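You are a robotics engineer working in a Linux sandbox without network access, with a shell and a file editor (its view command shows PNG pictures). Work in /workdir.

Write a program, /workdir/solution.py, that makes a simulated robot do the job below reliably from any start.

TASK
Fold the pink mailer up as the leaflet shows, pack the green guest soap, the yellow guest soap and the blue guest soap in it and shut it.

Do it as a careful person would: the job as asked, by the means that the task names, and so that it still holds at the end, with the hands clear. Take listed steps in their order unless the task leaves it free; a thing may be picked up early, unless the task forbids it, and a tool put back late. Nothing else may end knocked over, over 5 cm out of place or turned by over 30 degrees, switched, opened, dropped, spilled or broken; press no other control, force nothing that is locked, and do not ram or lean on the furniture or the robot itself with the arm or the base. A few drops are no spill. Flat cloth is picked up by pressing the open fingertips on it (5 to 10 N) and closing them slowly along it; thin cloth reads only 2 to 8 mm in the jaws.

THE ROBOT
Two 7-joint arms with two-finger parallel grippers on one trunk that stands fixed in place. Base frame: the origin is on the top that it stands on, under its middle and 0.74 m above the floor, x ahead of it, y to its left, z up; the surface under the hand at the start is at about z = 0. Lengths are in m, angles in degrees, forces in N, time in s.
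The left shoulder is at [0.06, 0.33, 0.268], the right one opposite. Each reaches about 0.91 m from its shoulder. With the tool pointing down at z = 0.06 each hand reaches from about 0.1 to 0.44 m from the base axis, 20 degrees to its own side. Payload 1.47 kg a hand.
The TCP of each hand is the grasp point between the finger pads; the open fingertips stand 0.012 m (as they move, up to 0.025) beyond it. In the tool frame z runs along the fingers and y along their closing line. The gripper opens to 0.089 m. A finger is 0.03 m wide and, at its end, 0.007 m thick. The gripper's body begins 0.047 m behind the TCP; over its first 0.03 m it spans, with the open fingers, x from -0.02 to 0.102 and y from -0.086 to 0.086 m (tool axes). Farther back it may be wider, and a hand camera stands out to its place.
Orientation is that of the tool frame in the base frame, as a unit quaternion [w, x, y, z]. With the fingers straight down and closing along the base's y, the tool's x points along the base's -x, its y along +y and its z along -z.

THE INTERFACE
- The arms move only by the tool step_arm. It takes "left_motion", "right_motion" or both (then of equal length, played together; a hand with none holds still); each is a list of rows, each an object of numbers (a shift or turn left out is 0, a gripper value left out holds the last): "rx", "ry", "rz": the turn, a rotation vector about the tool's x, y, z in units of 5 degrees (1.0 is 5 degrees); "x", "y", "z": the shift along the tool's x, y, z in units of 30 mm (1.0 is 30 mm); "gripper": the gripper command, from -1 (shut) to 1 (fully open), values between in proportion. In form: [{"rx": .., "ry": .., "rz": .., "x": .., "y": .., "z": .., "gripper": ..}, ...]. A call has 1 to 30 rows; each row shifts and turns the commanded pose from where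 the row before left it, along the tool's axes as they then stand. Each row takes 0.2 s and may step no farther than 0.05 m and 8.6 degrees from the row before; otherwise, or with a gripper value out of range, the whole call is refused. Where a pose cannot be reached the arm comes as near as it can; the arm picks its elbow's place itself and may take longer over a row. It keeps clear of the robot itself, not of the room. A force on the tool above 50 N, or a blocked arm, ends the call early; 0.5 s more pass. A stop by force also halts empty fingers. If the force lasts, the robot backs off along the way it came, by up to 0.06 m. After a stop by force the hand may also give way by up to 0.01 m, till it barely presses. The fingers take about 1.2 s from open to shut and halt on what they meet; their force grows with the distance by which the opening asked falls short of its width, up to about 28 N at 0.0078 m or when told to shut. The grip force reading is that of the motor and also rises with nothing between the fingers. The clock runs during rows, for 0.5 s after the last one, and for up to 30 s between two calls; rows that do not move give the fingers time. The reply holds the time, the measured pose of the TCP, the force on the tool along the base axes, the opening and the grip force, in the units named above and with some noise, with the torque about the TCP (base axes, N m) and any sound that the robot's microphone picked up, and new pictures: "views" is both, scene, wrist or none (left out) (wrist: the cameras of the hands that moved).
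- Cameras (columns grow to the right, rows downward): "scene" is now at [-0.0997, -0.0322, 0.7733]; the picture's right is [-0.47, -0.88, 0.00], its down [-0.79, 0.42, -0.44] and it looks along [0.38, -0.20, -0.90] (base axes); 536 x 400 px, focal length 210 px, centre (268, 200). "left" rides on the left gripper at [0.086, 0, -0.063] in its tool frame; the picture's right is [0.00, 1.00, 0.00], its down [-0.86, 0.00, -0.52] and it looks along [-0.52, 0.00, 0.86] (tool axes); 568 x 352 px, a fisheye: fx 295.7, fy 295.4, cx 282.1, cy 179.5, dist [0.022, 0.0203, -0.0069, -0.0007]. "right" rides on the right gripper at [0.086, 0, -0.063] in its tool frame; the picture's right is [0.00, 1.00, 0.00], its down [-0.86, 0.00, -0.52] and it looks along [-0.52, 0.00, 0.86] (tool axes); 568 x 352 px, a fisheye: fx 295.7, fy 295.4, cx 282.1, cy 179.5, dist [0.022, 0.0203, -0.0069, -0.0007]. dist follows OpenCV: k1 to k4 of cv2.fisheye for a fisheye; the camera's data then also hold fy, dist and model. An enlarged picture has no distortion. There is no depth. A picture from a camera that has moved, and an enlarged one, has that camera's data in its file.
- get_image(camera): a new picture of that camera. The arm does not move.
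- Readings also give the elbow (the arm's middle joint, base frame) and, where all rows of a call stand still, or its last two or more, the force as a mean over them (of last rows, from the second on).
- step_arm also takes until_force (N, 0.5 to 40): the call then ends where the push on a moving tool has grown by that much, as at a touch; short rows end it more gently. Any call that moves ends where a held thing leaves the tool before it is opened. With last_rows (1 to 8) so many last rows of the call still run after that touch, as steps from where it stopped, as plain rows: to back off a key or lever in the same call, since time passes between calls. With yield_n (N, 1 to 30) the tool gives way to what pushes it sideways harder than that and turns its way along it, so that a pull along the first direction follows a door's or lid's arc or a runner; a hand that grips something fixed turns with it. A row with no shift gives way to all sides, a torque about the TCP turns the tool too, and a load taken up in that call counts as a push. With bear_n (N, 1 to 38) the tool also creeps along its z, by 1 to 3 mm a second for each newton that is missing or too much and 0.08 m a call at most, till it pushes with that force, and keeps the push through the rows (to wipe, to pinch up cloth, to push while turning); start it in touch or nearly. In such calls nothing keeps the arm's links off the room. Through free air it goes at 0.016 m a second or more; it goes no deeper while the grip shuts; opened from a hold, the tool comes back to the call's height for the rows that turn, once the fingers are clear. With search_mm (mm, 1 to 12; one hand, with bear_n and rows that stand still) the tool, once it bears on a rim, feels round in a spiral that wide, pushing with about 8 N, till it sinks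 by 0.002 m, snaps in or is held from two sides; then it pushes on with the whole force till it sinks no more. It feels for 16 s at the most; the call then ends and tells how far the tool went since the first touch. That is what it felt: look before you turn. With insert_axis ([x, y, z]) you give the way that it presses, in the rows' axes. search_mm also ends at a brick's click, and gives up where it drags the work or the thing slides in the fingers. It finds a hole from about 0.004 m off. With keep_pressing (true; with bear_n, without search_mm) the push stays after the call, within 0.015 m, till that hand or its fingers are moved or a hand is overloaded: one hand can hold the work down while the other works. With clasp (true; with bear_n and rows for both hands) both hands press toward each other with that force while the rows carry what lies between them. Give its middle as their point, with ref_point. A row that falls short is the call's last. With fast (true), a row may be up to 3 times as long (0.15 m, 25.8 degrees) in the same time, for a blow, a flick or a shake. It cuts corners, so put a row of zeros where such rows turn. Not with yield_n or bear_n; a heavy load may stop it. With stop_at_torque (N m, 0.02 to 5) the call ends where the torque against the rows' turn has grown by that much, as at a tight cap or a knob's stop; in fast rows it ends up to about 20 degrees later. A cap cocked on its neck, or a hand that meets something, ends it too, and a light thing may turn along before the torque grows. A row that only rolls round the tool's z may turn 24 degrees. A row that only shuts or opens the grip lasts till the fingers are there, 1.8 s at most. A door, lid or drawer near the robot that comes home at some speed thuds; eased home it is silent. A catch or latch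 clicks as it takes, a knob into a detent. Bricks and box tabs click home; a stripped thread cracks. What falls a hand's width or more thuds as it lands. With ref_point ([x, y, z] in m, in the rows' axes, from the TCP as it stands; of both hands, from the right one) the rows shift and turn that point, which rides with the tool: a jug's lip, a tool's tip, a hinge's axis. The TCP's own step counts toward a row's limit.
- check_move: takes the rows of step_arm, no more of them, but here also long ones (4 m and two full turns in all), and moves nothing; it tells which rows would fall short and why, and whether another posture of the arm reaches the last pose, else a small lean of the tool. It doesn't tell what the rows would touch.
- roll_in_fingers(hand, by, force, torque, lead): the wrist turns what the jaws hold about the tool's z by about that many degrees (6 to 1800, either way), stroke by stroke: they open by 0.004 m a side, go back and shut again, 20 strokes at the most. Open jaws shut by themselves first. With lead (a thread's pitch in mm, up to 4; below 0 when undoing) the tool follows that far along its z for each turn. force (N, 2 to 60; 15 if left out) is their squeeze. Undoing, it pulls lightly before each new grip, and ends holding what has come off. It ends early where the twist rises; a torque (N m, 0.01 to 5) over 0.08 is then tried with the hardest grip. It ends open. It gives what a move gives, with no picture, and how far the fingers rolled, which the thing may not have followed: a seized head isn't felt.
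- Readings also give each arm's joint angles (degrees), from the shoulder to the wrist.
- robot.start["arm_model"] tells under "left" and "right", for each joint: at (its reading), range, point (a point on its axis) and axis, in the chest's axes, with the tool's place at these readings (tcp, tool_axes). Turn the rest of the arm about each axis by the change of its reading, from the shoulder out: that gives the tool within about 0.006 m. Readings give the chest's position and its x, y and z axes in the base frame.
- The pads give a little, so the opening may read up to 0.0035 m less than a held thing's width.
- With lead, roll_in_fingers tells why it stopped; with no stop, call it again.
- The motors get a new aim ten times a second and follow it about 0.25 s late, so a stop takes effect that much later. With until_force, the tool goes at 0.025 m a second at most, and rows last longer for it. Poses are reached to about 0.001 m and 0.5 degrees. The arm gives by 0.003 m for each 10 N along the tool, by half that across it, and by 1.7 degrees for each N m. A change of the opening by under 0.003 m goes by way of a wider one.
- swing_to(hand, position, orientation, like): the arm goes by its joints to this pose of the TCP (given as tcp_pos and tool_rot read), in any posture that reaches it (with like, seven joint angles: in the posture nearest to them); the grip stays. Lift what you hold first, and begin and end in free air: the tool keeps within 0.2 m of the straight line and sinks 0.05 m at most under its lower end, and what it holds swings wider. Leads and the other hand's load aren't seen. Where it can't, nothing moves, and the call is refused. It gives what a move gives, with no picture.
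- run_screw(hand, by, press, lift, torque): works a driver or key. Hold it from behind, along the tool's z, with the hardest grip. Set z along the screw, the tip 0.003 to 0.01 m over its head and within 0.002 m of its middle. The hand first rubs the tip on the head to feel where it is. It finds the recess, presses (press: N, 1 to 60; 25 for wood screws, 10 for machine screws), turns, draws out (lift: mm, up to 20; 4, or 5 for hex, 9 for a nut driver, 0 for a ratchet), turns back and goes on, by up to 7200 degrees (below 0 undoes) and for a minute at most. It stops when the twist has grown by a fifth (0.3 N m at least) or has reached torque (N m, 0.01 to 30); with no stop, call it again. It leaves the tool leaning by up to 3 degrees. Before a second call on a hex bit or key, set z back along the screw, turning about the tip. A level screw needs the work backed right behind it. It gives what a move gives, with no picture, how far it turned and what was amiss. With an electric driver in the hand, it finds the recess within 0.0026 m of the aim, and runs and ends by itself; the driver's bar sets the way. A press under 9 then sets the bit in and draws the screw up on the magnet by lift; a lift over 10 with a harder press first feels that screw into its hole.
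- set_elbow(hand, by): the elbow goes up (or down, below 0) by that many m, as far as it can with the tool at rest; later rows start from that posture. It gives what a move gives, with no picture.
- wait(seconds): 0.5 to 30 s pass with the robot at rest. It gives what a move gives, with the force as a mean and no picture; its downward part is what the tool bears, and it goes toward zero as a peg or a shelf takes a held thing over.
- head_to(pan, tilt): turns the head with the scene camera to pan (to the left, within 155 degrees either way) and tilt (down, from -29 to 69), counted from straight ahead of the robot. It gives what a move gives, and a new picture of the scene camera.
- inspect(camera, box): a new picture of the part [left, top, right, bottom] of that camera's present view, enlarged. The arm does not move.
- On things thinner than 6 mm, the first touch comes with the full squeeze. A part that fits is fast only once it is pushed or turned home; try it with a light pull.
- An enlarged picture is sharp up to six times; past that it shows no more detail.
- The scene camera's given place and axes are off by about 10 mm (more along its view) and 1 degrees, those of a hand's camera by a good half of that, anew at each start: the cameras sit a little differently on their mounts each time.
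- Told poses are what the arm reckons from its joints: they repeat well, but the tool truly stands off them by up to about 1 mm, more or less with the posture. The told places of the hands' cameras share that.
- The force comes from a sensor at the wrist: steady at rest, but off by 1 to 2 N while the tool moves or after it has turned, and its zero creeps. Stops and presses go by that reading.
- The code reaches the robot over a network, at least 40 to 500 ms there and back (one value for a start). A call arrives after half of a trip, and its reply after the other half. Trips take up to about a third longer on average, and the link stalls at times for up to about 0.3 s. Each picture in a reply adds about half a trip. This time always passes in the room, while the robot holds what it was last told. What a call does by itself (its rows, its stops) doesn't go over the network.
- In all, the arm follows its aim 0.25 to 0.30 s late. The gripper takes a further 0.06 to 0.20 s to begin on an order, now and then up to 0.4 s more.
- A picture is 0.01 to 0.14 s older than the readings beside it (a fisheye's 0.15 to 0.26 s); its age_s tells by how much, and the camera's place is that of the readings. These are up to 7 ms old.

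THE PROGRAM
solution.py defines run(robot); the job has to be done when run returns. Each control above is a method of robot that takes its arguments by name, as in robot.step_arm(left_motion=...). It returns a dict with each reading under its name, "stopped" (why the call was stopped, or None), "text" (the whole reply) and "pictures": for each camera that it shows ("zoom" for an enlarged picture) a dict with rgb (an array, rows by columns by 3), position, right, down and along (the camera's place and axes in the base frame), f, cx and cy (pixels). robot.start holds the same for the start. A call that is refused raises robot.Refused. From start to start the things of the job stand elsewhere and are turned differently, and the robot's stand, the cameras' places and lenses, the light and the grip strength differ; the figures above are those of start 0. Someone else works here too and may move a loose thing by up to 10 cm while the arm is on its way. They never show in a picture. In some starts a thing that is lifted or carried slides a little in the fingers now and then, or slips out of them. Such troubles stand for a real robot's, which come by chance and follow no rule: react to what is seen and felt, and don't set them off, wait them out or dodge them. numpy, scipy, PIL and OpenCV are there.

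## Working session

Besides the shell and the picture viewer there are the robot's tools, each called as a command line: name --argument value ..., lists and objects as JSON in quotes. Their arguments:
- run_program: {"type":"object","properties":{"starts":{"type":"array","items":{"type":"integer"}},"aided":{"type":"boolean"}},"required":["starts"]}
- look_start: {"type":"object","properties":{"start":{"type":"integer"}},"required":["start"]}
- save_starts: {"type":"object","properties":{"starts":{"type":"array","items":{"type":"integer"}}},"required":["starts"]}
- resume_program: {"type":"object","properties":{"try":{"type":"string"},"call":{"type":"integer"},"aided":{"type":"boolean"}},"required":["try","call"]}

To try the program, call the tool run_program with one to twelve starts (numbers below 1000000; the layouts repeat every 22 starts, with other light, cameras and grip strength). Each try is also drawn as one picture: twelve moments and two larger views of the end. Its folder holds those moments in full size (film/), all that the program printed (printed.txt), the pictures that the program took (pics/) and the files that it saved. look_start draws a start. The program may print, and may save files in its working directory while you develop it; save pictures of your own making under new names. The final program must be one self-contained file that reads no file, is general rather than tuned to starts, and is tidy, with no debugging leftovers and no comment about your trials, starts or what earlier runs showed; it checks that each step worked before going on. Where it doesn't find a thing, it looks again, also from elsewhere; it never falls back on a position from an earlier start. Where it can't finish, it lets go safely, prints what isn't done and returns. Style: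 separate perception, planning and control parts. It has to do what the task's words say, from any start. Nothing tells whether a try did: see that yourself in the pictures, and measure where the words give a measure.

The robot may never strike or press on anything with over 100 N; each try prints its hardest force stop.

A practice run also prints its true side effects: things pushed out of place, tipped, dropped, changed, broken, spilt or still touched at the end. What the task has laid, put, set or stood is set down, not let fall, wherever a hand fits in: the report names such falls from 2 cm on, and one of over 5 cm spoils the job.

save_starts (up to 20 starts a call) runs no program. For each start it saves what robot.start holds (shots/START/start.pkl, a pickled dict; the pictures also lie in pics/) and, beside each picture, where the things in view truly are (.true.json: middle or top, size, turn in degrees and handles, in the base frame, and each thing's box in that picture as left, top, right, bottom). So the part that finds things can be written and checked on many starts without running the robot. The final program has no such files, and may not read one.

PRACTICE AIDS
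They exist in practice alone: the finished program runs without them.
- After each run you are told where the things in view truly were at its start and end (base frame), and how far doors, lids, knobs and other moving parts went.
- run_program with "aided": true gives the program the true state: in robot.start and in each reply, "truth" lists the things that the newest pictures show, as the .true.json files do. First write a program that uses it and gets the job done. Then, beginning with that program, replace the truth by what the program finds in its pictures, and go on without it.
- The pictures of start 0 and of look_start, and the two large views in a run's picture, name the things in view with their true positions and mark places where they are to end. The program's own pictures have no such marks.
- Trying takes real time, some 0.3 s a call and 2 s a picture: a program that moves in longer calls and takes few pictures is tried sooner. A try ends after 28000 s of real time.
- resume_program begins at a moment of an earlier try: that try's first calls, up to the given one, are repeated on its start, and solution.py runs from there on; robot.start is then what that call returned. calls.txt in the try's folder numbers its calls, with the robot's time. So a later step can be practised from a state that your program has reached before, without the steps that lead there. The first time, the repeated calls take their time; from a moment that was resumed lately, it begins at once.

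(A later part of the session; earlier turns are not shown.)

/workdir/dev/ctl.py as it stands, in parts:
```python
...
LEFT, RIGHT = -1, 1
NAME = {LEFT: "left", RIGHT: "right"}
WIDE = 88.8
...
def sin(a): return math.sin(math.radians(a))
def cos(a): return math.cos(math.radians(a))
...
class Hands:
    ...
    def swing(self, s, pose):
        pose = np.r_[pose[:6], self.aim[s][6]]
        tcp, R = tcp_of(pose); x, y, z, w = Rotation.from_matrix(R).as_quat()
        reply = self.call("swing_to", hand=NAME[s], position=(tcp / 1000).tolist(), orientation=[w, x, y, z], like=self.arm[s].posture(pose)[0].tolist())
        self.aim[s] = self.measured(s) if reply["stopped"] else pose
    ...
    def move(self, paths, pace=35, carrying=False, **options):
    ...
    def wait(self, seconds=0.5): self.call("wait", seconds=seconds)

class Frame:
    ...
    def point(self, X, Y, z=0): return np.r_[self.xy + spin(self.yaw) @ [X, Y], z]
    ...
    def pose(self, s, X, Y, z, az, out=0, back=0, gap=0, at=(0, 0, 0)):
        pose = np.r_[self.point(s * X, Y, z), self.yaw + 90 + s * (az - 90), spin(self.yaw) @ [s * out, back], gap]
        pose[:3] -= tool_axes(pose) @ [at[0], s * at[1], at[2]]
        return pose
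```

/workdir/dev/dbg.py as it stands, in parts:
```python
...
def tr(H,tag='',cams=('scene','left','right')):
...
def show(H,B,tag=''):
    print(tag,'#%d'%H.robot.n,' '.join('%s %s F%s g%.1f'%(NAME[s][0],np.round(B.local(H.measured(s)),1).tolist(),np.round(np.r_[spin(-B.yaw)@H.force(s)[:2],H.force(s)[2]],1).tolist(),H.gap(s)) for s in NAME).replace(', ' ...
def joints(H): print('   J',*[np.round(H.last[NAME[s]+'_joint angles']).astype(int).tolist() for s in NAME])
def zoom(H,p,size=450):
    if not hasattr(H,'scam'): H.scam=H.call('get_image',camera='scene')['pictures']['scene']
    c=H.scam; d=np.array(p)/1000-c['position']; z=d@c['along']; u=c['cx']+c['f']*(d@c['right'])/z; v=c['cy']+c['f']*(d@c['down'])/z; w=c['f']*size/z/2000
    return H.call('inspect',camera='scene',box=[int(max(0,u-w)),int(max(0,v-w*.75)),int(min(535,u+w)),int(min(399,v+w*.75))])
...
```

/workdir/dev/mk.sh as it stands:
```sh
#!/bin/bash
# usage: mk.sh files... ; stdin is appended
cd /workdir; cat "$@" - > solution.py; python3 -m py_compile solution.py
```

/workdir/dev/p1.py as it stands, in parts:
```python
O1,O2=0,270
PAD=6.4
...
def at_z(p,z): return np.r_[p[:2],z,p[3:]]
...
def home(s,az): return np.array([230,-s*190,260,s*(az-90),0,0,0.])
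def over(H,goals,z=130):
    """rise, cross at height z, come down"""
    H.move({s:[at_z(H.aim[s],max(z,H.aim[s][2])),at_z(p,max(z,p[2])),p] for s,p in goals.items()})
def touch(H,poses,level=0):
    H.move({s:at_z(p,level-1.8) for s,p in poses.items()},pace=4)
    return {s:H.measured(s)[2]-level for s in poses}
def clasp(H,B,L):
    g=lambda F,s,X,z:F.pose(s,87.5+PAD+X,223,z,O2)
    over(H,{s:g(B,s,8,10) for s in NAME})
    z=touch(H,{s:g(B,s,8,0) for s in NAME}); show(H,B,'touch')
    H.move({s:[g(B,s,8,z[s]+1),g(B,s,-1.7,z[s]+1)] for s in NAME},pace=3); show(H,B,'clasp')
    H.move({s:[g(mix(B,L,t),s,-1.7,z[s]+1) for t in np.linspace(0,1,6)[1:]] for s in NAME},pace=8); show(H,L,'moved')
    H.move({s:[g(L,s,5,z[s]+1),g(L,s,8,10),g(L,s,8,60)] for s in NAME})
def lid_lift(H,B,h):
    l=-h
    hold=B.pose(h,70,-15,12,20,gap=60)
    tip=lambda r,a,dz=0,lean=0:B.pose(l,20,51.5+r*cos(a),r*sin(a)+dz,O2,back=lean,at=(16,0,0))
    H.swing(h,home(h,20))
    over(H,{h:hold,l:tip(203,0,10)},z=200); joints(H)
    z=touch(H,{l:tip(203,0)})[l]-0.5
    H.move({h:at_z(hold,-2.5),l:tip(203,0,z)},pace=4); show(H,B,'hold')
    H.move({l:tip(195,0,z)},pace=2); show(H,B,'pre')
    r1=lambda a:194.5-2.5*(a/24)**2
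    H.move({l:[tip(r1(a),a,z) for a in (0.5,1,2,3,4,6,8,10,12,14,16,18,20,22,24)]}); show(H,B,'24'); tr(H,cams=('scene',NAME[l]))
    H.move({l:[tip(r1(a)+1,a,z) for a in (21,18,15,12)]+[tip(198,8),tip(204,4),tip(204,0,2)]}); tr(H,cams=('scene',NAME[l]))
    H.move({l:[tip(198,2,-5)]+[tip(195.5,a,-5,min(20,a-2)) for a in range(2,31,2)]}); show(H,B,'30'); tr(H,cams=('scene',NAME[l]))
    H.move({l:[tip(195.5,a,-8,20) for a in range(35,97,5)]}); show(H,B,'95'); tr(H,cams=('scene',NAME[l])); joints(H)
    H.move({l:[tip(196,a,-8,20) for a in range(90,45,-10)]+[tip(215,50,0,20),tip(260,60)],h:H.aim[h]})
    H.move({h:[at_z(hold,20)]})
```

run_program --starts '[16]' --aided true

```text
start 16: the program ran to its end; ended at 58 s after 37 calls; force stops 0; side effects: none; picture: runs/021_start16/film.png
truly, at the start (base frame, m): pink mailer middle [0.143, -0.045, 0.002], turned -88.0 degrees; green guest soap middle [0.342, 0.171, 0.01], turned -135.0 degrees; pink mailer inside top [0.147, -0.045, 0.003], turned -88.0 degrees; yellow guest soap middle [0.182, 0.256, 0.01], turned 6.0 degrees; blue guest soap middle [0.217, -0.326, 0.01], turned 120.0 degrees; mailer leaflet middle [0.503, -0.093, 0.133], turned -92.0 degrees; coffee soap bar middle [0.378, 0.33, 0.029], turned -92.0 degrees; pink mailer right lid wing middle [0.303, -0.15, 0.002], turned to 0.0 degrees (shut 90.0, open 0.0); pink mailer left lid wing middle [0.294, 0.072, 0.002], turned to 0.0 degrees (shut 90.0, open 0.0); pink mailer right back ear middle [0.225, -0.164, 0.002], turned to 0.0 degrees (shut 90.0, open 0.0); pink mailer tuck flap middle [0.371, -0.036, 0.002], turned to -0.0 degrees (shut 90.0, open 0.0); pink mailer lid middle [0.298, -0.039, 0.002], turned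 to -0.0 degrees (shut 90.0, open 0.0); pink mailer back wall middle [0.222, -0.042, 0.002], turned to -0.0 degrees (shut 90.0, open 0.0); pink mailer left back ear middle [0.215, 0.08, 0.002], turned to 0.0 degrees (shut 90.0, open 0.0); pink mailer right outer wall middle [0.149, -0.175, 0.002], turned to -0.0 degrees (shut 90.0, open 0.0); pink mailer right wall top middle [0.15, -0.205, 0.002], turned to 0.0 degrees (shut 90.0, open 0.0)
truly, at the end (base frame, m): pink mailer middle [0.09, -0.005, 0.002], turned -90.0 degrees; green guest soap middle [0.342, 0.171, 0.01], turned -135.0 degrees; pink mailer inside top [0.094, -0.005, 0.003], turned -90.0 degrees; yellow guest soap middle [0.182, 0.256, 0.01], turned 6.0 degrees; blue guest soap middle [0.217, -0.326, 0.01], turned 120.0 degrees; pink mailer right outer wall middle [0.091, -0.135, 0.002], turned to 0.0 degrees (shut 90.0, open 0.0); pink mailer right front ear middle [0.014, -0.127, 0.002], turned to 0.0 degrees (shut 90.0, open 0.0); pink mailer right wall top middle [0.091, -0.164, 0.002], turned to -0.0 degrees (shut 90.0, open 0.0); pink mailer front wall middle [0.013, -0.005, 0.002], turned to 0.1 degrees (shut 90.0, open 0.0); pink mailer right back ear middle [0.168, -0.126, 0.002], turned to 0.0 degrees (shut 90.0, open 0.0); pink mailer back wall middle [0.168, -0.004, 0.002], turned to 0.0 degrees (shut 90.0, open 0.0); pink mailer right inner wall middle [0.091, -0.193, 0.002], turned to -0.0 degrees (shut 90.0, open 0.0); pink mailer right lid wing middle [0.246, -0.115, 0.002], turned to 0.0 degrees (shut 90.0, open 0.0); pink mailer lid middle [0.245, -0.004, 0.002], turned to 0.2 degrees (shut 90.0, open 0.0); pink mailer left outer wall middle [0.09, 0.125, 0.002], turned to 0.1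 degrees (shut 90.0, open 0.0); pink mailer left front ear middle [0.013, 0.117, 0.002], turned to 0.0 degrees (shut 90.0, open 0.0)
truly, parts that move: pink mailer right lid wing turns from 90 (shut) to 0 (open) degrees: 0 at the start, 0 to 0 on the way, 0 at the end; pink mailer left lid wing turns from 90 (shut) to 0 (open) degrees: 0 at the start, 0 to 0.1 on the way, 0.1 at the end; pink mailer right back ear turns from 90 (shut) to 0 (open) degrees: 0 at the start, 0 to 0 on the way, 0 at the end; pink mailer tuck flap turns from 90 (shut) to 0 (open) degrees: -0 at the start, -0 to 0.1 on the way, 0.1 at the end; pink mailer lid turns from 90 (shut) to 0 (open) degrees: -0 at the start, -0 to 0.2 on the way, 0.2 at the end; pink mailer back wall turns from 90 (shut) to 0 (open) degrees: -0 at the start, -0 to 0.1 on the way, 0 at the end; pink mailer left back ear turns from 90 (shut) to 0 (open) degrees: 0 at the start, 0 to 0 on the way, 0 at the end; pink mailer right outer wall turns from 90 (shut) to 0 (open) degrees: -0 at the start, -0 to -0 on the way, 0 at the end
   T  #5 ([0.143, -0.045, 0.002], -88.0, 0) 
touch #7 l [-101.9,223.0,-0.1] F[-1.7,-2.1,5.8] g0.0 r [102.0,223.0,-0.6] F[0.3,-0.7,3.0] g0.0
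clasp #8 l [-93.5,223.1,0.5] F[-2.3,-0.6,1.2] g0.0 r [93.8,222.9,0.5] F[3.4,-0.2,0.8] g0.0
moved #9 l [-91.9,223.8,2.9] F[0.0,1.9,4.8] g0.0 r [92.2,222.4,0.4] F[-0.2,-0.4,0.6] g0.0
   T  #13 ([0.094, -0.005, 0.002], -90.0, 0) 
   J [40, 15, 5, 135, -3, 30, -132] [46, -21, 50, 170, 35, 28, 132]
hold #17 l [-19.8,271.1,-0.1] F[-0.6,-1.1,3.0] g0.0 r [69.2,-14.8,2.3] F[3.6,-0.2,16.3] g60.0
pre #18 l [-20.7,265.4,0.0] F[-0.2,4.8,1.0] g0.0 r [69.1,-14.8,2.3] F[3.6,-0.4,16.1] g60.0
  #19 stopped in row 7 (right hand): the held thing left the tool; the commanded pose is now the measured one
24 #20 l [-19.5,243.6,77.2] F[0.5,-0.1,-0.6] g0.0 r [67.8,-14.5,3.6] F[-0.6,-0.3,0.8] g60.3
   T  #22 ([0.091, -0.005, 0.002], -90.0, 0) 
   T  #25 ([0.091, -0.005, 0.002], -90.0, 0) 
30 #26 l [-19.8,235.8,87.1] F[-0.1,0.4,-0.3] g0.0 r [67.8,-14.5,3.6] F[-0.4,-0.2,0.8] g60.3
   T  #28 ([0.09, -0.005, 0.002], -90.0, 0) 
95 #29 l [-20.1,49.3,181.9] F[-0.0,0.4,-0.7] g0.0 r [67.8,-14.5,3.6] F[-0.4,-0.0,0.6] g60.3
   T  #31 ([0.09, -0.005, 0.002], -90.0, 0) 
   J [40, -20, 21, 140, 25, 72, -132] [43, -17, 52, 170, 34, 24, 133]
   T  #36 ([0.09, -0.005, 0.002], -90.0, 0)
```

```bash
cd /workdir && sed -i 's/z\[s\]+1/z[s]-1.2/g' dev/p1.py && dev/mk.sh dev/ctl.py dev/dbg.py dev/p1.py <<'EOF'
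def main(H):
    for s in NAME: H.swing(s,home(s,O2))
    B=tr(H)
    for L in (Frame(70,-10,-90),Frame(110,-40,-70),Frame(90,-10,-90)):
        clasp(H,B,L); B=tr(H)
    H.move({s:home(s,O2) for s in NAME})
    for g0,g in ((0,88.8),(0,60),(88.8,60),(0,30),(0,0)):
        p=lambda z,out=0,g=g:B.pose(RIGHT,0,140,z,O2,gap=g,out=out)
        H.move({RIGHT:p(20,g=g0)}); H.wait(1); H.move({RIGHT:p(20)}); H.wait(1); H.move({RIGHT:p(-2)},pace=6); show(H,B,g); print(H.last['right_grip_force'])
        H.move({RIGHT:[p(-2),p(1+g*.03,4),p(1+g*.03,4),p(10,4),p(20)]},pace=3)
EOF
```

```text
(no output)
```

run_program --starts '[16]' --aided true

```text
start 16: the program ran to its end; ended at 106 s after 63 calls; force stops 0; side effects: none; picture: runs/022_start16/film.png
truly, at the start (base frame, m): pink mailer middle [0.143, -0.045, 0.002], turned -88.0 degrees; green guest soap middle [0.342, 0.171, 0.01], turned -135.0 degrees; pink mailer inside top [0.147, -0.045, 0.003], turned -88.0 degrees; yellow guest soap middle [0.182, 0.256, 0.01], turned 6.0 degrees; blue guest soap middle [0.217, -0.326, 0.01], turned 120.0 degrees; mailer leaflet middle [0.503, -0.093, 0.133], turned -92.0 degrees; coffee soap bar middle [0.378, 0.33, 0.029], turned -92.0 degrees; pink mailer right lid wing middle [0.303, -0.15, 0.002], turned to 0.0 degrees (shut 90.0, open 0.0); pink mailer left lid wing middle [0.294, 0.072, 0.002], turned to 0.0 degrees (shut 90.0, open 0.0); pink mailer right back ear middle [0.225, -0.164, 0.002], turned to 0.0 degrees (shut 90.0, open 0.0); pink mailer tuck flap middle [0.371, -0.036, 0.002], turned to -0.0 degrees (shut 90.0, open 0.0); pink mailer lid middle [0.298, -0.039, 0.002], turned to -0.0 degrees (shut 90.0, open 0.0);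 pink mailer back wall middle [0.222, -0.042, 0.002], turned to -0.0 degrees (shut 90.0, open 0.0); pink mailer left back ear middle [0.215, 0.08, 0.002], turned to 0.0 degrees (shut 90.0, open 0.0); pink mailer right outer wall middle [0.149, -0.175, 0.002], turned to -0.0 degrees (shut 90.0, open 0.0); pink mailer right wall top middle [0.15, -0.205, 0.002], turned to 0.0 degrees (shut 90.0, open 0.0)
truly, at the end (base frame, m): pink mailer middle [0.091, -0.01, 0.002], turned -90.0 degrees; green guest soap middle [0.342, 0.171, 0.01], turned -135.0 degrees; pink mailer inside top [0.095, -0.01, 0.003], turned -90.0 degrees; yellow guest soap middle [0.182, 0.256, 0.01], turned 6.0 degrees; blue guest soap middle [0.217, -0.326, 0.01], turned 120.0 degrees; pink mailer lid middle [0.245, -0.009, 0.002], turned to 0.0 degrees (shut 90.0, open 0.0); pink mailer back wall middle [0.169, -0.009, 0.002], turned to -0.0 degrees (shut 90.0, open 0.0); pink mailer tuck flap middle [0.318, -0.008, 0.002], turned to 0.0 degrees (shut 90.0, open 0.0); pink mailer right lid wing middle [0.247, -0.12, 0.002], turned to 0.1 degrees (shut 90.0, open 0.0); pink mailer left lid wing middle [0.245, 0.102, 0.002], turned to 0.1 degrees (shut 90.0, open 0.0); pink mailer right back ear middle [0.168, -0.132, 0.002], turned to 0.1 degrees (shut 90.0, open 0.0); pink mailer left back ear middle [0.166, 0.113, 0.002], turned to 0.1 degrees (shut 90.0, open 0.0); pink mailer right outer wall middle [0.092, -0.14, 0.002], turned to 0.0 degrees (shut 90.0, open 0.0); pink mailer left outer wall middle [0.09, 0.12, 0.002], turned to 0.0 degrees (shut 90.0, open 0.0); pink mailer right wall top middle [0.092, -0.17, 0.002], turned to -0.0 degrees (shut 90.0, open 0.0); pink mailer left wall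 top middle [0.089, 0.15, 0.002], turned to -0.0 degrees (shut 90.0, open 0.0)
truly, parts that move: pink mailer right lid wing turns from 90 (shut) to 0 (open) degrees: 0 at the start, 0 to 0.1 on the way, 0.1 at the end; pink mailer left lid wing turns from 90 (shut) to 0 (open) degrees: 0 at the start, 0 to 0.1 on the way, 0.1 at the end; pink mailer right back ear turns from 90 (shut) to 0 (open) degrees: 0 at the start, 0 to 0.1 on the way, 0.1 at the end; pink mailer tuck flap turns from 90 (shut) to 0 (open) degrees: -0 at the start, -0.1 to -0 on the way, 0 at the end; pink mailer lid turns from 90 (shut) to 0 (open) degrees: -0 at the start, -0 to 0.1 on the way, 0 at the end; pink mailer back wall turns from 90 (shut) to 0 (open) degrees: -0 at the start, -0.1 to -0 on the way, -0 at the end; pink mailer left back ear turns from 90 (shut) to 0 (open) degrees: 0 at the start, 0 to 0.1 on the way, 0.1 at the end; pink mailer right outer wall turns from 90 (shut) to 0 (open) degrees: -0 at the start, -0 to -0 on the way, 0 at the end
   T  #5 ([0.143, -0.045, 0.002], -88.0, 0) 
touch #7 l [-101.7,223.3,-0.1] F[-0.1,0.1,3.7] g0.0 r [101.4,223.6,-0.7] F[-0.5,0.1,3.0] g0.0
clasp #8 l [-94.2,223.2,-0.2] F[-4.4,-0.9,4.4] g0.0 r [93.9,223.7,-0.7] F[4.0,0.7,3.4] g0.0
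moved #9 l [-93.1,224.0,0.0] F[-3.3,2.0,3.3] g0.0 r [93.9,224.5,-0.6] F[5.0,2.0,4.4] g0.0
   T  #13 ([0.07, -0.011, 0.002], -90.0, 0) 
touch #15 l [-101.9,223.2,0.0] F[-1.4,-1.9,5.6] g0.0 r [102.0,223.3,-0.6] F[0.2,-0.7,3.9] g0.0
clasp #16 l [-94.3,222.9,0.0] F[-5.6,0.3,5.0] g0.0 r [93.6,223.5,-0.8] F[3.7,0.1,4.8] g0.0
moved #17 l [-92.2,223.3,0.0] F[-2.1,-0.6,4.3] g0.0 r [95.2,222.1,-0.9] F[5.6,-2.8,5.8] g0.0
   T  #21 ([0.109, -0.039, 0.002], -70.0, 0) 
touch #23 l [-101.8,223.3,-0.1] F[-1.8,-1.3,5.7] g0.0 r [102.1,222.7,-0.6] F[0.4,-0.8,2.5] g0.0
clasp #24 l [-93.8,223.6,0.0] F[-5.8,1.3,5.5] g0.0 r [93.9,222.6,-0.9] F[3.6,-0.9,4.2] g0.0
moved #25 l [-94.7,223.3,0.0] F[-6.4,-0.1,4.8] g0.0 r [92.9,223.8,-0.6] F[1.7,1.3,3.8] g0.0
   T  #29 ([0.09, -0.011, 0.002], -90.0, 0) 
88.8 #35 l [-199.8,141.4,259.9] F[-0.0,-0.9,-0.4] g0.0 r [0.3,139.8,2.2] F[2.7,-2.8,10.9] g89.1
0.5
60 #41 l [-199.8,141.4,259.9] F[-0.2,-0.2,-0.2] g0.0 r [0.0,139.4,2.2] F[1.5,-2.4,10.7] g61.5
3.0
  #42 stopped in row 4 (right hand): the held thing left the tool; the commanded pose is now the measured one
60 #48 l [-199.8,141.4,259.9] F[0.2,-0.3,-0.5] g0.0 r [-0.4,140.2,2.0] F[2.1,-2.7,12.1] g61.2
3.8
  #49 stopped in row 4 (right hand): the held thing left the tool; the commanded pose is now the measured one
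30 #55 l [-199.8,141.4,259.9] F[0.5,-0.3,-0.1] g0.0 r [-0.5,140.6,2.0] F[3.5,-2.5,13.0] g30.9
2.4
0 #61 l [-199.8,141.4,259.9] F[0.6,-0.0,-0.3] g0.0 r [-0.9,140.5,2.2] F[3.7,-1.9,13.1] g0.0
22.5
```

```bash
cd /workdir
sed -i 's/hold=B.pose(h,70,-15,12,20,gap=60)/hold=B.pose(h,75,-35,12,20,gap=WIDE)/; s/B.pose(l,20,51.5+r/B.pose(l,0,51.5+r/' dev/p1.py && dev/mk.sh dev/ctl.py dev/dbg.py dev/p1.py <<'EOF'
def main(H):
    B=tr(H)
    lid_lift(H,B,RIGHT); tr(H)
EOF
```

```text
(no output)
```

resume_program --try "022_start16" --call 26 --aided true

```text
start 16: the program ran to its end; ended at 82 s after 26 calls; force stops 0; side effects: none; picture: runs/023_start16/film.png
truly, at the start (base frame, m): pink mailer middle [0.143, -0.045, 0.002], turned -88.0 degrees; green guest soap middle [0.342, 0.171, 0.01], turned -135.0 degrees; pink mailer inside top [0.147, -0.045, 0.003], turned -88.0 degrees; yellow guest soap middle [0.182, 0.256, 0.01], turned 6.0 degrees; blue guest soap middle [0.217, -0.326, 0.01], turned 120.0 degrees; mailer leaflet middle [0.503, -0.093, 0.133], turned -92.0 degrees; coffee soap bar middle [0.378, 0.33, 0.029], turned -92.0 degrees; pink mailer right lid wing middle [0.303, -0.15, 0.002], turned to 0.0 degrees (shut 90.0, open 0.0); pink mailer left lid wing middle [0.294, 0.072, 0.002], turned to 0.0 degrees (shut 90.0, open 0.0); pink mailer right back ear middle [0.225, -0.164, 0.002], turned to 0.0 degrees (shut 90.0, open 0.0); pink mailer tuck flap middle [0.371, -0.036, 0.002], turned to -0.0 degrees (shut 90.0, open 0.0); pink mailer lid middle [0.298, -0.039, 0.002], turned to -0.0 degrees (shut 90.0, open 0.0); pink mailer back wall middle [0.222, -0.042, 0.002], turned to -0.0 degrees (shut 90.0, open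 0.0); pink mailer left back ear middle [0.215, 0.08, 0.002], turned to 0.0 degrees (shut 90.0, open 0.0); pink mailer right outer wall middle [0.149, -0.175, 0.002], turned to -0.0 degrees (shut 90.0, open 0.0); pink mailer right wall top middle [0.15, -0.205, 0.002], turned to 0.0 degrees (shut 90.0, open 0.0)
truly, at the end (base frame, m): pink mailer middle [0.088, -0.01, 0.002], turned -89.0 degrees; green guest soap middle [0.342, 0.171, 0.01], turned -135.0 degrees; pink mailer inside top [0.092, -0.01, 0.003], turned -89.0 degrees; yellow guest soap middle [0.182, 0.256, 0.01], turned 6.0 degrees; blue guest soap middle [0.217, -0.326, 0.01], turned 120.0 degrees; pink mailer right front ear middle [0.014, -0.133, 0.002], turned to -0.0 degrees (shut 90.0, open 0.0); pink mailer right outer wall middle [0.09, -0.14, 0.002], turned to 0.0 degrees (shut 90.0, open 0.0); pink mailer front wall middle [0.011, -0.011, 0.002], turned to 0.0 degrees (shut 90.0, open 0.0); pink mailer right wall top middle [0.091, -0.17, 0.002], turned to -0.0 degrees (shut 90.0, open 0.0); pink mailer right inner wall middle [0.091, -0.199, 0.002], turned to -0.0 degrees (shut 90.0, open 0.0); pink mailer right back ear middle [0.167, -0.131, 0.002], turned to 0.0 degrees (shut 90.0, open 0.0); pink mailer back wall middle [0.167, -0.009, 0.002], turned to 0.7 degrees (shut 90.0, open 0.0); pink mailer right lid wing middle [0.245, -0.119, 0.002], turned to 0.0 degrees (shut 90.0, open 0.0); pink mailer lid middle [0.243, -0.007, 0.002], turned to -1.1 degrees (shut 90.0, open 0.0); pink mailer left front ear middle [0.01, 0.111, 0.002], turned to 0.0 degrees (shut 90.0, open 0.0); pink mailer left outer wall middle [0.087, 0.12, 0.002], turned to 0.0 degrees (shut 90.0, open 0.0)
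truly, parts that move: pink mailer right lid wing turns from 90 (shut) to 0 (open) degrees: 0 at the start, 0 to 0 on the way, 0 at the end; pink mailer left lid wing turns from 90 (shut) to 0 (open) degrees: 0 at the start, 0 to 0.5 on the way, 0.5 at the end; pink mailer right back ear turns from 90 (shut) to 0 (open) degrees: 0 at the start, 0 to 0 on the way, 0 at the end; pink mailer tuck flap turns from 90 (shut) to 0 (open) degrees: -0 at the start, -0.1 to 4.6 on the way, 0.8 at the end; pink mailer lid turns from 90 (shut) to 0 (open) degrees: -0 at the start, -1.1 to 13.8 on the way, -1.1 at the end; pink mailer back wall turns from 90 (shut) to 0 (open) degrees: -0 at the start, -0 to 12.2 on the way, 0.7 at the end; pink mailer left back ear turns from 90 (shut) to 0 (open) degrees: 0 at the start, 0 to 0 on the way, 0 at the end; pink mailer right outer wall turns from 90 (shut) to 0 (open) degrees: -0 at the start, -0 to -0 on the way, 0 at the end
   T  #3 ([0.09, -0.011, 0.002], -90.0, 0) 
   J [44, 17, 5, 132, -2, 31, -130] [56, -19, 46, 173, 34, 24, 138]
hold #7 l [0.4,271.1,-0.1] F[-0.9,-1.4,2.9] g0.0 r [74.6,-35.1,2.3] F[6.5,0.6,19.3] g89.1
pre #8 l [0.2,265.9,0.0] F[-0.6,4.6,0.7] g0.0 r [74.5,-35.2,2.3] F[6.2,0.8,19.3] g89.1
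24 #9 l [-0.4,247.4,79.0] F[-2.2,6.5,1.4] g0.0 r [73.8,-35.6,2.2] F[5.4,-1.1,18.7] g89.1
   T  #11 ([0.089, -0.01, 0.002], -89.0, 0) BW=12 L=14 TF=5
   T  #14 ([0.089, -0.01, 0.002], -89.0, 0) 
30 #15 l [0.6,235.8,87.0] F[0.5,0.4,-0.4] g0.0 r [73.1,-35.8,2.2] F[3.6,-1.1,17.9] g89.1
   T  #17 ([0.088, -0.01, 0.002], -89.0, 0) 
95 #18 l [-0.2,49.4,181.2] F[0.7,0.7,-0.4] g0.0 r [73.1,-35.8,2.2] F[3.5,-0.9,17.6] g89.1
   T  #20 ([0.088, -0.01, 0.002], -89.0, 0) 
   J [44, -16, 19, 136, 24, 70, -128] [57, -14, 43, 173, 30, 20, 140]
   T  #25 ([0.088, -0.01, 0.002], -89.0, 0)
```

```bash
cd /workdir && sed -n '24,36p' runs/023_start16/calls.txt; dev/mk.sh dev/ctl.py dev/dbg.py dev/p1.py <<'EOF'
def main(H):
    B=tr(H); l=LEFT
    tip=lambda r,a,dz=0,lean=0:B.pose(l,0,51.5+r*cos(a),r*sin(a)+dz,O2,back=lean,at=(16,0,0))
    z=-0.6
    r1=lambda a:194.5-2*(a/24)**2
    for top in (29,34,39,45):
        H.move({l:[tip(203,0,z),tip(195,0,z)]},pace=2)
        H.move({l:[tip(r1(a),a,z) for a in [0.5,1,2,3]+list(np.linspace(4,top,14))]}); show(H,B,top); tr(H,cams=('scene',NAME[l]))
        H.move({l:[tip(r1(a)+1,a,z) for a in np.linspace(top-2,14,5)]+[tip(198,10),tip(204,6),tip(204,0,2)]}); B=tr(H)
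        print([(n[12:],t['now'],t['centre'][2]) for n,t in H.T.items() if n[12:] in('back wall','lid','tuck flap')])
        if H.T['pink mailer tuck flap']['centre'][2]>0.004: break
EOF
```

```text
24 35.1 s step_arm
25 38.0 s step_arm
26 39.6 s step_arm
27 39.9 s get_image
28 40.4 s get_image
29 40.8 s get_image
30 46.8 s swing_to
31 51.4 s step_arm
32 52.8 s step_arm
33 54.5 s step_arm
34 56.1 s step_arm
35 59.9 s step_arm
36 60.2 s get_image
```

resume_program --try "023_start16" --call 33 --aided true

```text
start 16: the program ran to its end; ended at 70 s after 12 calls; force stops 0; side effects: mailer is still touched; mailer front is still touched; mailer right front ear is still touched; picture: runs/024_start16/film.png
truly, at the start (base frame, m): pink mailer middle [0.143, -0.045, 0.002], turned -88.0 degrees; green guest soap middle [0.342, 0.171, 0.01], turned -135.0 degrees; pink mailer inside top [0.147, -0.045, 0.003], turned -88.0 degrees; yellow guest soap middle [0.182, 0.256, 0.01], turned 6.0 degrees; blue guest soap middle [0.217, -0.326, 0.01], turned 120.0 degrees; mailer leaflet middle [0.503, -0.093, 0.133], turned -92.0 degrees; coffee soap bar middle [0.378, 0.33, 0.029], turned -92.0 degrees; pink mailer right lid wing middle [0.303, -0.15, 0.002], turned to 0.0 degrees (shut 90.0, open 0.0); pink mailer left lid wing middle [0.294, 0.072, 0.002], turned to 0.0 degrees (shut 90.0, open 0.0); pink mailer right back ear middle [0.225, -0.164, 0.002], turned to 0.0 degrees (shut 90.0, open 0.0); pink mailer tuck flap middle [0.371, -0.036, 0.002], turned to -0.0 degrees (shut 90.0, open 0.0); pink mailer lid middle [0.298, -0.039, 0.002], turned to -0.0 degrees (shut 90.0, open 0.0); pink mailer back wall middle [0.222, -0.042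, 0.002], turned to -0.0 degrees (shut 90.0, open 0.0); pink mailer left back ear middle [0.215, 0.08, 0.002], turned to 0.0 degrees (shut 90.0, open 0.0); pink mailer right outer wall middle [0.149, -0.175, 0.002], turned to -0.0 degrees (shut 90.0, open 0.0); pink mailer right wall top middle [0.15, -0.205, 0.002], turned to 0.0 degrees (shut 90.0, open 0.0)
truly, at the end (base frame, m): pink mailer middle [0.089, -0.01, 0.002], turned -89.0 degrees; green guest soap middle [0.342, 0.171, 0.01], turned -135.0 degrees; pink mailer inside top [0.093, -0.01, 0.003], turned -89.0 degrees; pink mailer tuck flap middle [0.315, -0.008, 0.014], turned to 1.2 degrees (shut 90.0, open 0.0); pink mailer right front ear middle [0.013, -0.133, 0.002], turned to 0.0 degrees (shut 90.0, open 0.0); pink mailer right outer wall middle [0.09, -0.14, 0.002], turned to 0.0 degrees (shut 90.0, open 0.0); pink mailer front wall middle [0.011, -0.011, 0.002], turned to 0.0 degrees (shut 90.0, open 0.0); pink mailer right wall top middle [0.09, -0.17, 0.002], turned to -0.0 degrees (shut 90.0, open 0.0); pink mailer right inner wall middle [0.091, -0.199, 0.002], turned to -0.0 degrees (shut 90.0, open 0.0); pink mailer lid middle [0.243, -0.008, 0.006], turned to 5.6 degrees (shut 90.0, open 0.0); pink mailer right back ear middle [0.167, -0.131, 0.002], turned to 0.0 degrees (shut 90.0, open 0.0); pink mailer back wall middle [0.167, -0.009, 0.002], turned to -0.0 degrees (shut 90.0, open 0.0); pink mailer right lid wing middle [0.245, -0.12, 0.007], turned to 0.0 degrees (shut 90.0, open 0.0); pink mailer left lid wing middle [0.242, 0.103, 0.007], turned to 0.0 degrees (shut 90.0, open 0.0); mailer leaflet middle [0.503, -0.093, 0.133], turned -92.0 degrees; pink mailer left back ear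 middle [0.164, 0.113, 0.002], turned to 0.0 degrees (shut 90.0, open 0.0)
truly, parts that move: pink mailer right lid wing turns from 90 (shut) to 0 (open) degrees: 0 at the start, 0 to 0 on the way, 0 at the end; pink mailer left lid wing turns from 90 (shut) to 0 (open) degrees: 0 at the start, 0 to 0 on the way, 0 at the end; pink mailer right back ear turns from 90 (shut) to 0 (open) degrees: 0 at the start, 0 to 0 on the way, 0 at the end; pink mailer tuck flap turns from 90 (shut) to 0 (open) degrees: -0 at the start, -0 to 5.2 on the way, 1.2 at the end; pink mailer lid turns from 90 (shut) to 0 (open) degrees: -0 at the start, -0 to 20.1 on the way, 5.6 at the end; pink mailer back wall turns from 90 (shut) to 0 (open) degrees: -0 at the start, -0 to 12.4 on the way, -0 at the end; pink mailer left back ear turns from 90 (shut) to 0 (open) degrees: 0 at the start, 0 to 0 on the way, 0 at the end; pink mailer right outer wall turns from 90 (shut) to 0 (open) degrees: -0 at the start, -0 to -0 on the way, 0 at the end
   T  #3 ([0.09, -0.011, 0.002], -90.0, 0) 
29 #5 l [-1.2,238.9,93.7] F[-2.0,7.2,2.9] g0.0 r [74.1,-35.6,2.4] F[5.1,-1.0,18.5] g89.1
   T  #7 ([0.089, -0.01, 0.002], -89.0, 0) BW=12 L=20 TF=5
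   T  #11 ([0.089, -0.01, 0.002], -89.0, 0) L=6
[('tuck flap', 1.2, 0.014), ('lid', 5.7, 0.006), ('back wall', -0.0, 0.002)]
```

```bash
cd /workdir && dev/mk.sh dev/ctl.py dev/dbg.py dev/p1.py <<'EOF'
def main(H):
    B=tr(H); l=LEFT
    tip=lambda r,a,dz=0,lean=0:B.pose(l,30,51.5+r*cos(a),r*sin(a)+dz,O2,back=lean,at=(16,0,0))
    H.move({l:[tip(204,3,-8,15),tip(199,3,-8,15)]}); a0=3
    for a1 in (20,30,45,95):
        H.move({l:[tip(195,a,-8,min(22,12+a)) for a in np.linspace(a0,a1,8)]}); show(H,B,a1); tr(H,cams=('scene',NAME[l])); a0=a1
    H.move({l:[tip(196,a,-8,22) for a in range(90,45,-10)]+[tip(215,50,0,20),tip(260,60)]}); tr(H)
EOF
```

```text
(no output)
```

resume_program --try "024_start16" --call 41 --aided true

```text
start 16: the program ran to its end; ended at 89 s after 21 calls; force stops 0; side effects: mailer is still touched; mailer front is still touched; mailer right front ear is still touched; picture: runs/025_start16/film.png
truly, at the start (base frame, m): pink mailer middle [0.143, -0.045, 0.002], turned -88.0 degrees; green guest soap middle [0.342, 0.171, 0.01], turned -135.0 degrees; pink mailer inside top [0.147, -0.045, 0.003], turned -88.0 degrees; yellow guest soap middle [0.182, 0.256, 0.01], turned 6.0 degrees; blue guest soap middle [0.217, -0.326, 0.01], turned 120.0 degrees; mailer leaflet middle [0.503, -0.093, 0.133], turned -92.0 degrees; coffee soap bar middle [0.378, 0.33, 0.029], turned -92.0 degrees; pink mailer right lid wing middle [0.303, -0.15, 0.002], turned to 0.0 degrees (shut 90.0, open 0.0); pink mailer left lid wing middle [0.294, 0.072, 0.002], turned to 0.0 degrees (shut 90.0, open 0.0); pink mailer right back ear middle [0.225, -0.164, 0.002], turned to 0.0 degrees (shut 90.0, open 0.0); pink mailer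 tuck flap middle [0.371, -0.036, 0.002], turned to -0.0 degrees (shut 90.0, open 0.0); pink mailer lid middle [0.298, -0.039, 0.002], turned to -0.0 degrees (shut 90.0, open 0.0); pink mailer back wall middle [0.222, -0.042, 0.002], turned to -0.0 degrees (shut 90.0, open 0.0); pink mailer left back ear middle [0.215, 0.08, 0.002], turned to 0.0 degrees (shut 90.0, open 0.0); pink mailer right outer wall middle [0.149, -0.175, 0.002], turned to -0.0 degrees (shut 90.0, open 0.0); pink mailer right wall top middle [0.15, -0.205, 0.002], turned to 0.0 degrees (shut 90.0, open 0.0)
truly, at the end (base frame, m): pink mailer middle [0.088, -0.009, 0.002], turned -89.0 degrees; green guest soap middle [0.342, 0.171, 0.01], turned -135.0 degrees; pink mailer inside top [0.092, -0.009, 0.003], turned -89.0 degrees; yellow guest soap middle [0.182, 0.256, 0.01], turned 6.0 degrees; blue guest soap middle [0.217, -0.326, 0.01], turned 120.0 degrees; pink mailer right front ear middle [0.013, -0.133, 0.002], turned to 0.0 degrees (shut 90.0, open 0.0); pink mailer right outer wall middle [0.09, -0.139, 0.002], turned to 0.0 degrees (shut 90.0, open 0.0); pink mailer front wall middle [0.01, -0.011, 0.002], turned to 0.0 degrees (shut 90.0, open 0.0); pink mailer right wall top middle [0.091, -0.169, 0.002], turned to -0.0 degrees (shut 90.0, open 0.0); pink mailer right back ear middle [0.162, -0.13, 0.016], turned to 0.0 degrees (shut 90.0, open 0.0); pink mailer right inner wall middle [0.091, -0.198, 0.002], turned to -0.0 degrees (shut 90.0, open 0.0); pink mailer back wall middle [0.161, -0.008, 0.017], turned to 36.2 degrees (shut 90.0, open 0.0); pink mailer tuck flap middle [0.268, -0.006, 0.121], turned to 1.4 degrees (shut 90.0, open 0.0); pink mailer right lid wing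 middle [0.22, -0.118, 0.069], turned to 0.0 degrees (shut 90.0, open 0.0); pink mailer lid middle [0.217, -0.007, 0.068], turned to 9.3 degrees (shut 90.0, open 0.0); pink mailer left front ear middle [0.009, 0.112, 0.002], turned to 0.0 degrees (shut 90.0, open 0.0)
truly, parts that move: pink mailer right lid wing turns from 90 (shut) to 0 (open) degrees: 0 at the start, 0 to 0 on the way, 0 at the end; pink mailer left lid wing turns from 90 (shut) to 0 (open) degrees: 0 at the start, 0 to 0 on the way, 0 at the end; pink mailer right back ear turns from 90 (shut) to 0 (open) degrees: 0 at the start, 0 to 0 on the way, 0 at the end; pink mailer tuck flap turns from 90 (shut) to 0 (open) degrees: -0 at the start, -0 to 5.2 on the way, 1.4 at the end; pink mailer lid turns from 90 (shut) to 0 (open) degrees: -0 at the start, -0 to 22.7 on the way, 9.3 at the end; pink mailer back wall turns from 90 (shut) to 0 (open) degrees: -0 at the start, -0 to 79.1 on the way, 36.2 at the end; pink mailer left back ear turns from 90 (shut) to 0 (open) degrees: 0 at the start, 0 to 0 on the way, 0 at the end; pink mailer right outer wall turns from 90 (shut) to 0 (open) degrees: -0 at the start, -0 to -0 on the way, 0 at the end
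   T  #3 ([0.089, -0.01, 0.002], -89.0, 0) L=6
20 #5 l [-30.1,249.7,52.6] F[0.5,2.3,-0.9] g0.0 r [74.3,-34.7,2.2] F[4.2,-1.1,17.7] g89.1
   T  #7 ([0.088, -0.01, 0.002], -89.0, 0) BW=9 L=14 TF=2
30 #8 l [-30.2,235.3,83.4] F[0.1,2.3,-1.1] g0.0 r [74.3,-34.7,2.2] F[3.9,-1.1,17.8] g89.1
   T  #10 ([0.088, -0.01, 0.002], -89.0, 0) BW=14 L=19 TF=3
45 #11 l [-30.2,204.1,124.2] F[0.5,2.6,-0.5] g0.0 r [74.1,-34.7,2.2] F[3.1,-1.0,17.4] g89.1
   T  #13 ([0.088, -0.009, 0.002], -89.0, 0) BW=26 L=22 TF=4
95 #14 l [-31.1,48.9,180.0] F[0.4,1.6,-0.2] g0.0 r [73.8,-34.6,2.1] F[3.3,-0.3,17.3] g89.1
   T  #16 ([0.088, -0.009, 0.002], -89.0, 0) BW=79 L=21 TF=4
   T  #20 ([0.088, -0.009, 0.002], -89.0, 0) BW=36 L=9
```

```bash
cd /workdir && python3 - <<'EOF'
s=open('dev/p1.py').read()
s=s[:s.index("def lid_lift")]
s+='''def lid_lift(H,B,h):
    l=-h
    hold=B.pose(h,75,-35,12,20,gap=WIDE)
    tip=lambda r,a,dz=0,lean=0,X=0:B.pose(l,X,51.5+r*cos(a),r*sin(a)+dz,O2,back=lean,at=(16,0,0))
    H.swing(h,home(h,20))
    over(H,{h:hold,l:tip(203,0,10)},z=200)
    z=touch(H,{l:tip(203,0)})[l]-0.5
    H.move({h:at_z(hold,-2.5),l:tip(203,0,z)},pace=4)
    H.move({l:tip(195,0,z)},pace=2); show(H,B,'pre')
    r1=lambda a:194.5-2*(a/24)**2
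    H.move({l:[tip(r1(a),a,z) for a in [0.5,1,2,3]+list(np.linspace(4,28,13))]}); show(H,B,'28')
    H.move({l:[tip(r1(a)+1,a,z) for a in (25,22,18,14)]+[tip(198,10),tip(204,6),tip(204,3.5,-11,20,30)]}); tr(H,cams=('scene',NAME[l]))
    H.move({l:[tip(199,3.5,-11,20,30)]+[tip(195,a,np.interp(a,[10,50,70],[-11,-5,-9]),22,30) for a in np.r_[3.5:40:3,40:106:5]]}); show(H,B,'105'); tr(H,cams=('scene',NAME[l]))
    H.move({l:[tip(196,a,-8,22,30) for a in range(95,45,-10)]+[tip(215,50,0,20,30),tip(260,60)]})
    H.move({h:[at_z(hold,20)]})
def advance(H,B,W):
    p=lambda F,s,Y,z:F.pose(s,82,Y,z,20)
    for s in NAME:
        if abs(H.aim[s][3]-p(B,s,0,0)[3])>60: H.swing(s,home(s,20))
    over(H,{s:p(B,s,30,6) for s in NAME},z=200); joints(H)
    H.move({s:[p(B,s,43,6),p(W,s,43,6)] for s in NAME},pace=8)
    H.move({s:[p(W,s,25,15),p(W,s,10,100)] for s in NAME})
def edge_path(R,a,e):
    if a<90: return R*cos(a)+1.5*sin(a),1.5+R*sin(a)-1.5*cos(a)-e
    return (R-e)*cos(a)+1.5*sin(a),1.5+(R-e)*sin(a)-1.5*cos(a)
def front_wall(H,B,h):
    l=-h
    hold=B.pose(h,45,25,12,O2,gap=WIDE)
    def tip(R,a,e):
        d,z=edge_path(R,a,e); return B.pose(l,78,-51.5-d-PAD,z,O1)
    H.swing(h,home(h,O2))
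    over(H,{h:hold,l:tip(58,0,-10)},z=150); joints(H)
    z=touch(H,{l:tip(58,0,0)})[l]-0.7
    H.move({h:at_z(hold,-6),l:tip(58,0,-z)},pace=4); show(H,B,'hold')
    H.move({l:tip(48,0,-z)},pace=2); show(H,B,'pre')
    H.move({l:[tip(47.5+max(0,a-25)/12,a,-z) for a in np.r_[2:56:3]]}); show(H,B,'55'); tr(H,cams=('scene',NAME[l]))
    H.move({l:[tip(52,45,0),tip(55,35,0),tip(59,25,0),tip(58,24,6)]}); tr(H,cams=('scene',NAME[l]))
    H.move({l:[tip(52.5,a,6) for a in np.r_[24:153:8]]}); show(H,B,'152'); tr(H,cams=('scene',NAME[l]))
    H.move({l:[tip(53,a,5) for a in np.r_[140:75:-12]]+[tip(53,75,-20)]}); H.move({h:at_z(hold,20)})
def back_over(H,B,h,rest):
    l=-h
    hold=B.pose(h,188,0,12,20,gap=WIDE)
    tip=lambda r,a,dz=0,lean=0,X=0:B.pose(l,X,51.5+r*cos(a),r*sin(a)+dz,O1,back=lean,at=(0,PAD,0))
    H.move({s:at_z(H.aim[s],150) for s in NAME})
    H.swing(h,home(h,20))
    over(H,{h:hold,l:tip(205,rest-4,-7,15)},z=230); joints(H)
    H.move({h:at_z(hold,-2.5)},pace=4); show(H,B,'hold')
    H.move({l:[tip(195,a,-7,15) for a in np.r_[rest:90:6]]+[tip(188-(a-90)*.5,a,0,15) for a in np.r_[90:141:5]]}); show(H,B,'140'); tr(H,cams=('scene',NAME[h])); joints(H)
    H.move({l:[tip(100,137,0,15),tip(65,133,0,15)]},pace=15); show(H,B,'low'); tr(H,cams=('scene',NAME[h]))
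    H.move({l:[tip(65,a,0,15) for a in (137,141,145,149)]}); show(H,B,'149'); tr(H,cams=('scene',NAME[h])); zoom(H,B.point(0,0,50))
    H.move({l:[tip(65,135,0,15),tip(100,130,0,15),tip(170,120,0,15),tip(180,105,0,15),tip(185,90,0,15),tip(195,80,0,15),tip(240,80,0,15)]},pace=15); H.move({h:at_z(hold,20)})
'''
open('dev/p1.py','w').write(s)
EOF
dev/mk.sh dev/ctl.py dev/dbg.py dev/p1.py <<'EOF'
def main(H):
    B=tr(H)
    lid_lift(H,B,RIGHT); B=tr(H)
    advance(H,B,Frame(228,-10,-90)); B=tr(H)
    front_wall(H,B,RIGHT); B=tr(H)
    back_over(H,B,RIGHT,48); B=tr(H)
EOF
```

```text
(no output)
```

resume_program --try "022_start16" --call 26 --aided true

```text
start 16: the program ran to its end; ended at 66 s after 11 calls; force stops 1, the hardest at 50 N; side effects: mailer is still touched; mailer front is still touched; mailer right front ear is still touched; picture: runs/026_start16/film.png
truly, at the start (base frame, m): pink mailer middle [0.143, -0.045, 0.002], turned -88.0 degrees; green guest soap middle [0.342, 0.171, 0.01], turned -135.0 degrees; pink mailer inside top [0.147, -0.045, 0.003], turned -88.0 degrees; yellow guest soap middle [0.182, 0.256, 0.01], turned 6.0 degrees; blue guest soap middle [0.217, -0.326, 0.01], turned 120.0 degrees; mailer leaflet middle [0.503, -0.093, 0.133], turned -92.0 degrees; coffee soap bar middle [0.378, 0.33, 0.029], turned -92.0 degrees; pink mailer right lid wing middle [0.303, -0.15, 0.002], turned to 0.0 degrees (shut 90.0, open 0.0); pink mailer left lid wing middle [0.294, 0.072, 0.002], turned to 0.0 degrees (shut 90.0, open 0.0); pink mailer right back ear middle [0.225, -0.164, 0.002], turned to 0.0 degrees (shut 90.0, open 0.0); pink mailer tuck flap middle [0.371, -0.036, 0.002], turned to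 -0.0 degrees (shut 90.0, open 0.0); pink mailer lid middle [0.298, -0.039, 0.002], turned to -0.0 degrees (shut 90.0, open 0.0); pink mailer back wall middle [0.222, -0.042, 0.002], turned to -0.0 degrees (shut 90.0, open 0.0); pink mailer left back ear middle [0.215, 0.08, 0.002], turned to 0.0 degrees (shut 90.0, open 0.0); pink mailer right outer wall middle [0.149, -0.175, 0.002], turned to -0.0 degrees (shut 90.0, open 0.0); pink mailer right wall top middle [0.15, -0.205, 0.002], turned to 0.0 degrees (shut 90.0, open 0.0)
truly, at the end (base frame, m): pink mailer middle [0.089, -0.01, 0.002], turned -89.0 degrees; green guest soap middle [0.342, 0.171, 0.01], turned -135.0 degrees; pink mailer inside top [0.093, -0.01, 0.003], turned -89.0 degrees; yellow guest soap middle [0.182, 0.256, 0.01], turned 6.0 degrees; pink mailer tuck flap middle [0.316, -0.007, 0.008], turned to 1.1 degrees (shut 90.0, open 0.0); pink mailer right front ear middle [0.013, -0.133, 0.002], turned to 0.0 degrees (shut 90.0, open 0.0); pink mailer right outer wall middle [0.09, -0.14, 0.002], turned to 0.0 degrees (shut 90.0, open 0.0); pink mailer front wall middle [0.011, -0.011, 0.002], turned to 0.0 degrees (shut 90.0, open 0.0); pink mailer right wall top middle [0.09, -0.17, 0.002], turned to -0.0 degrees (shut 90.0, open 0.0); pink mailer right inner wall middle [0.091, -0.199, 0.002], turned to -0.0 degrees (shut 90.0, open 0.0); pink mailer right back ear middle [0.167, -0.131, 0.002], turned to 0.0 degrees (shut 90.0, open 0.0); pink mailer lid middle [0.243, -0.008, 0.004], turned to 2.7 degrees (shut 90.0, open 0.0); pink mailer back wall middle [0.167, -0.009, 0.002], turned to -0.0 degrees (shut 90.0, open 0.0); pink mailer left lid wing middle [0.243, 0.103, 0.004],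 turned to 0.0 degrees (shut 90.0, open 0.0); mailer leaflet middle [0.503, -0.093, 0.133], turned -92.0 degrees; pink mailer right lid wing middle [0.245, -0.119, 0.004], turned to 0.0 degrees (shut 90.0, open 0.0)
truly, parts that move: pink mailer right lid wing turns from 90 (shut) to 0 (open) degrees: 0 at the start, 0 to 0 on the way, 0 at the end; pink mailer left lid wing turns from 90 (shut) to 0 (open) degrees: 0 at the start, 0 to 0 on the way, 0 at the end; pink mailer right back ear turns from 90 (shut) to 0 (open) degrees: 0 at the start, 0 to 0 on the way, 0 at the end; pink mailer tuck flap turns from 90 (shut) to 0 (open) degrees: -0 at the start, -0 to 5.4 on the way, 1.1 at the end; pink mailer lid turns from 90 (shut) to 0 (open) degrees: -0 at the start, -0 to 17.5 on the way, 2.7 at the end; pink mailer back wall turns from 90 (shut) to 0 (open) degrees: -0 at the start, -0 to 13.2 on the way, -0 at the end; pink mailer left back ear turns from 90 (shut) to 0 (open) degrees: 0 at the start, 0 to 0 on the way, 0 at the end; pink mailer right outer wall turns from 90 (shut) to 0 (open) degrees: -0 at the start, -0 to -0 on the way, 0 at the end
   T  #3 ([0.09, -0.011, 0.002], -90.0, 0) 
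pre #8 l [0.5,265.9,0.0] F[-0.5,4.8,0.9] g0.0 r [74.6,-35.0,2.3] F[6.4,0.5,19.5] g89.1
28 #9 l [-0.2,240.7,91.3] F[-1.0,5.7,1.2] g0.0 r [73.8,-35.5,2.2] F[5.4,-1.4,18.1] g89.1
  #10 stopped in row 9 (left hand): the force on the tool passed its limit at 50 N (the readings are from after the stop); the commanded pose is now the measured one
TROUBLE stopped in row 9 (left hand): the force on the tool passed its limit at 50 N (the readings are from after the stop); the commanded pose is now the measured one [169, 245, 203, 117]
   J [33, 21, 9, 125, 9, 45, -144] [57, -14, 43, 173, 30, 20, 141]
```

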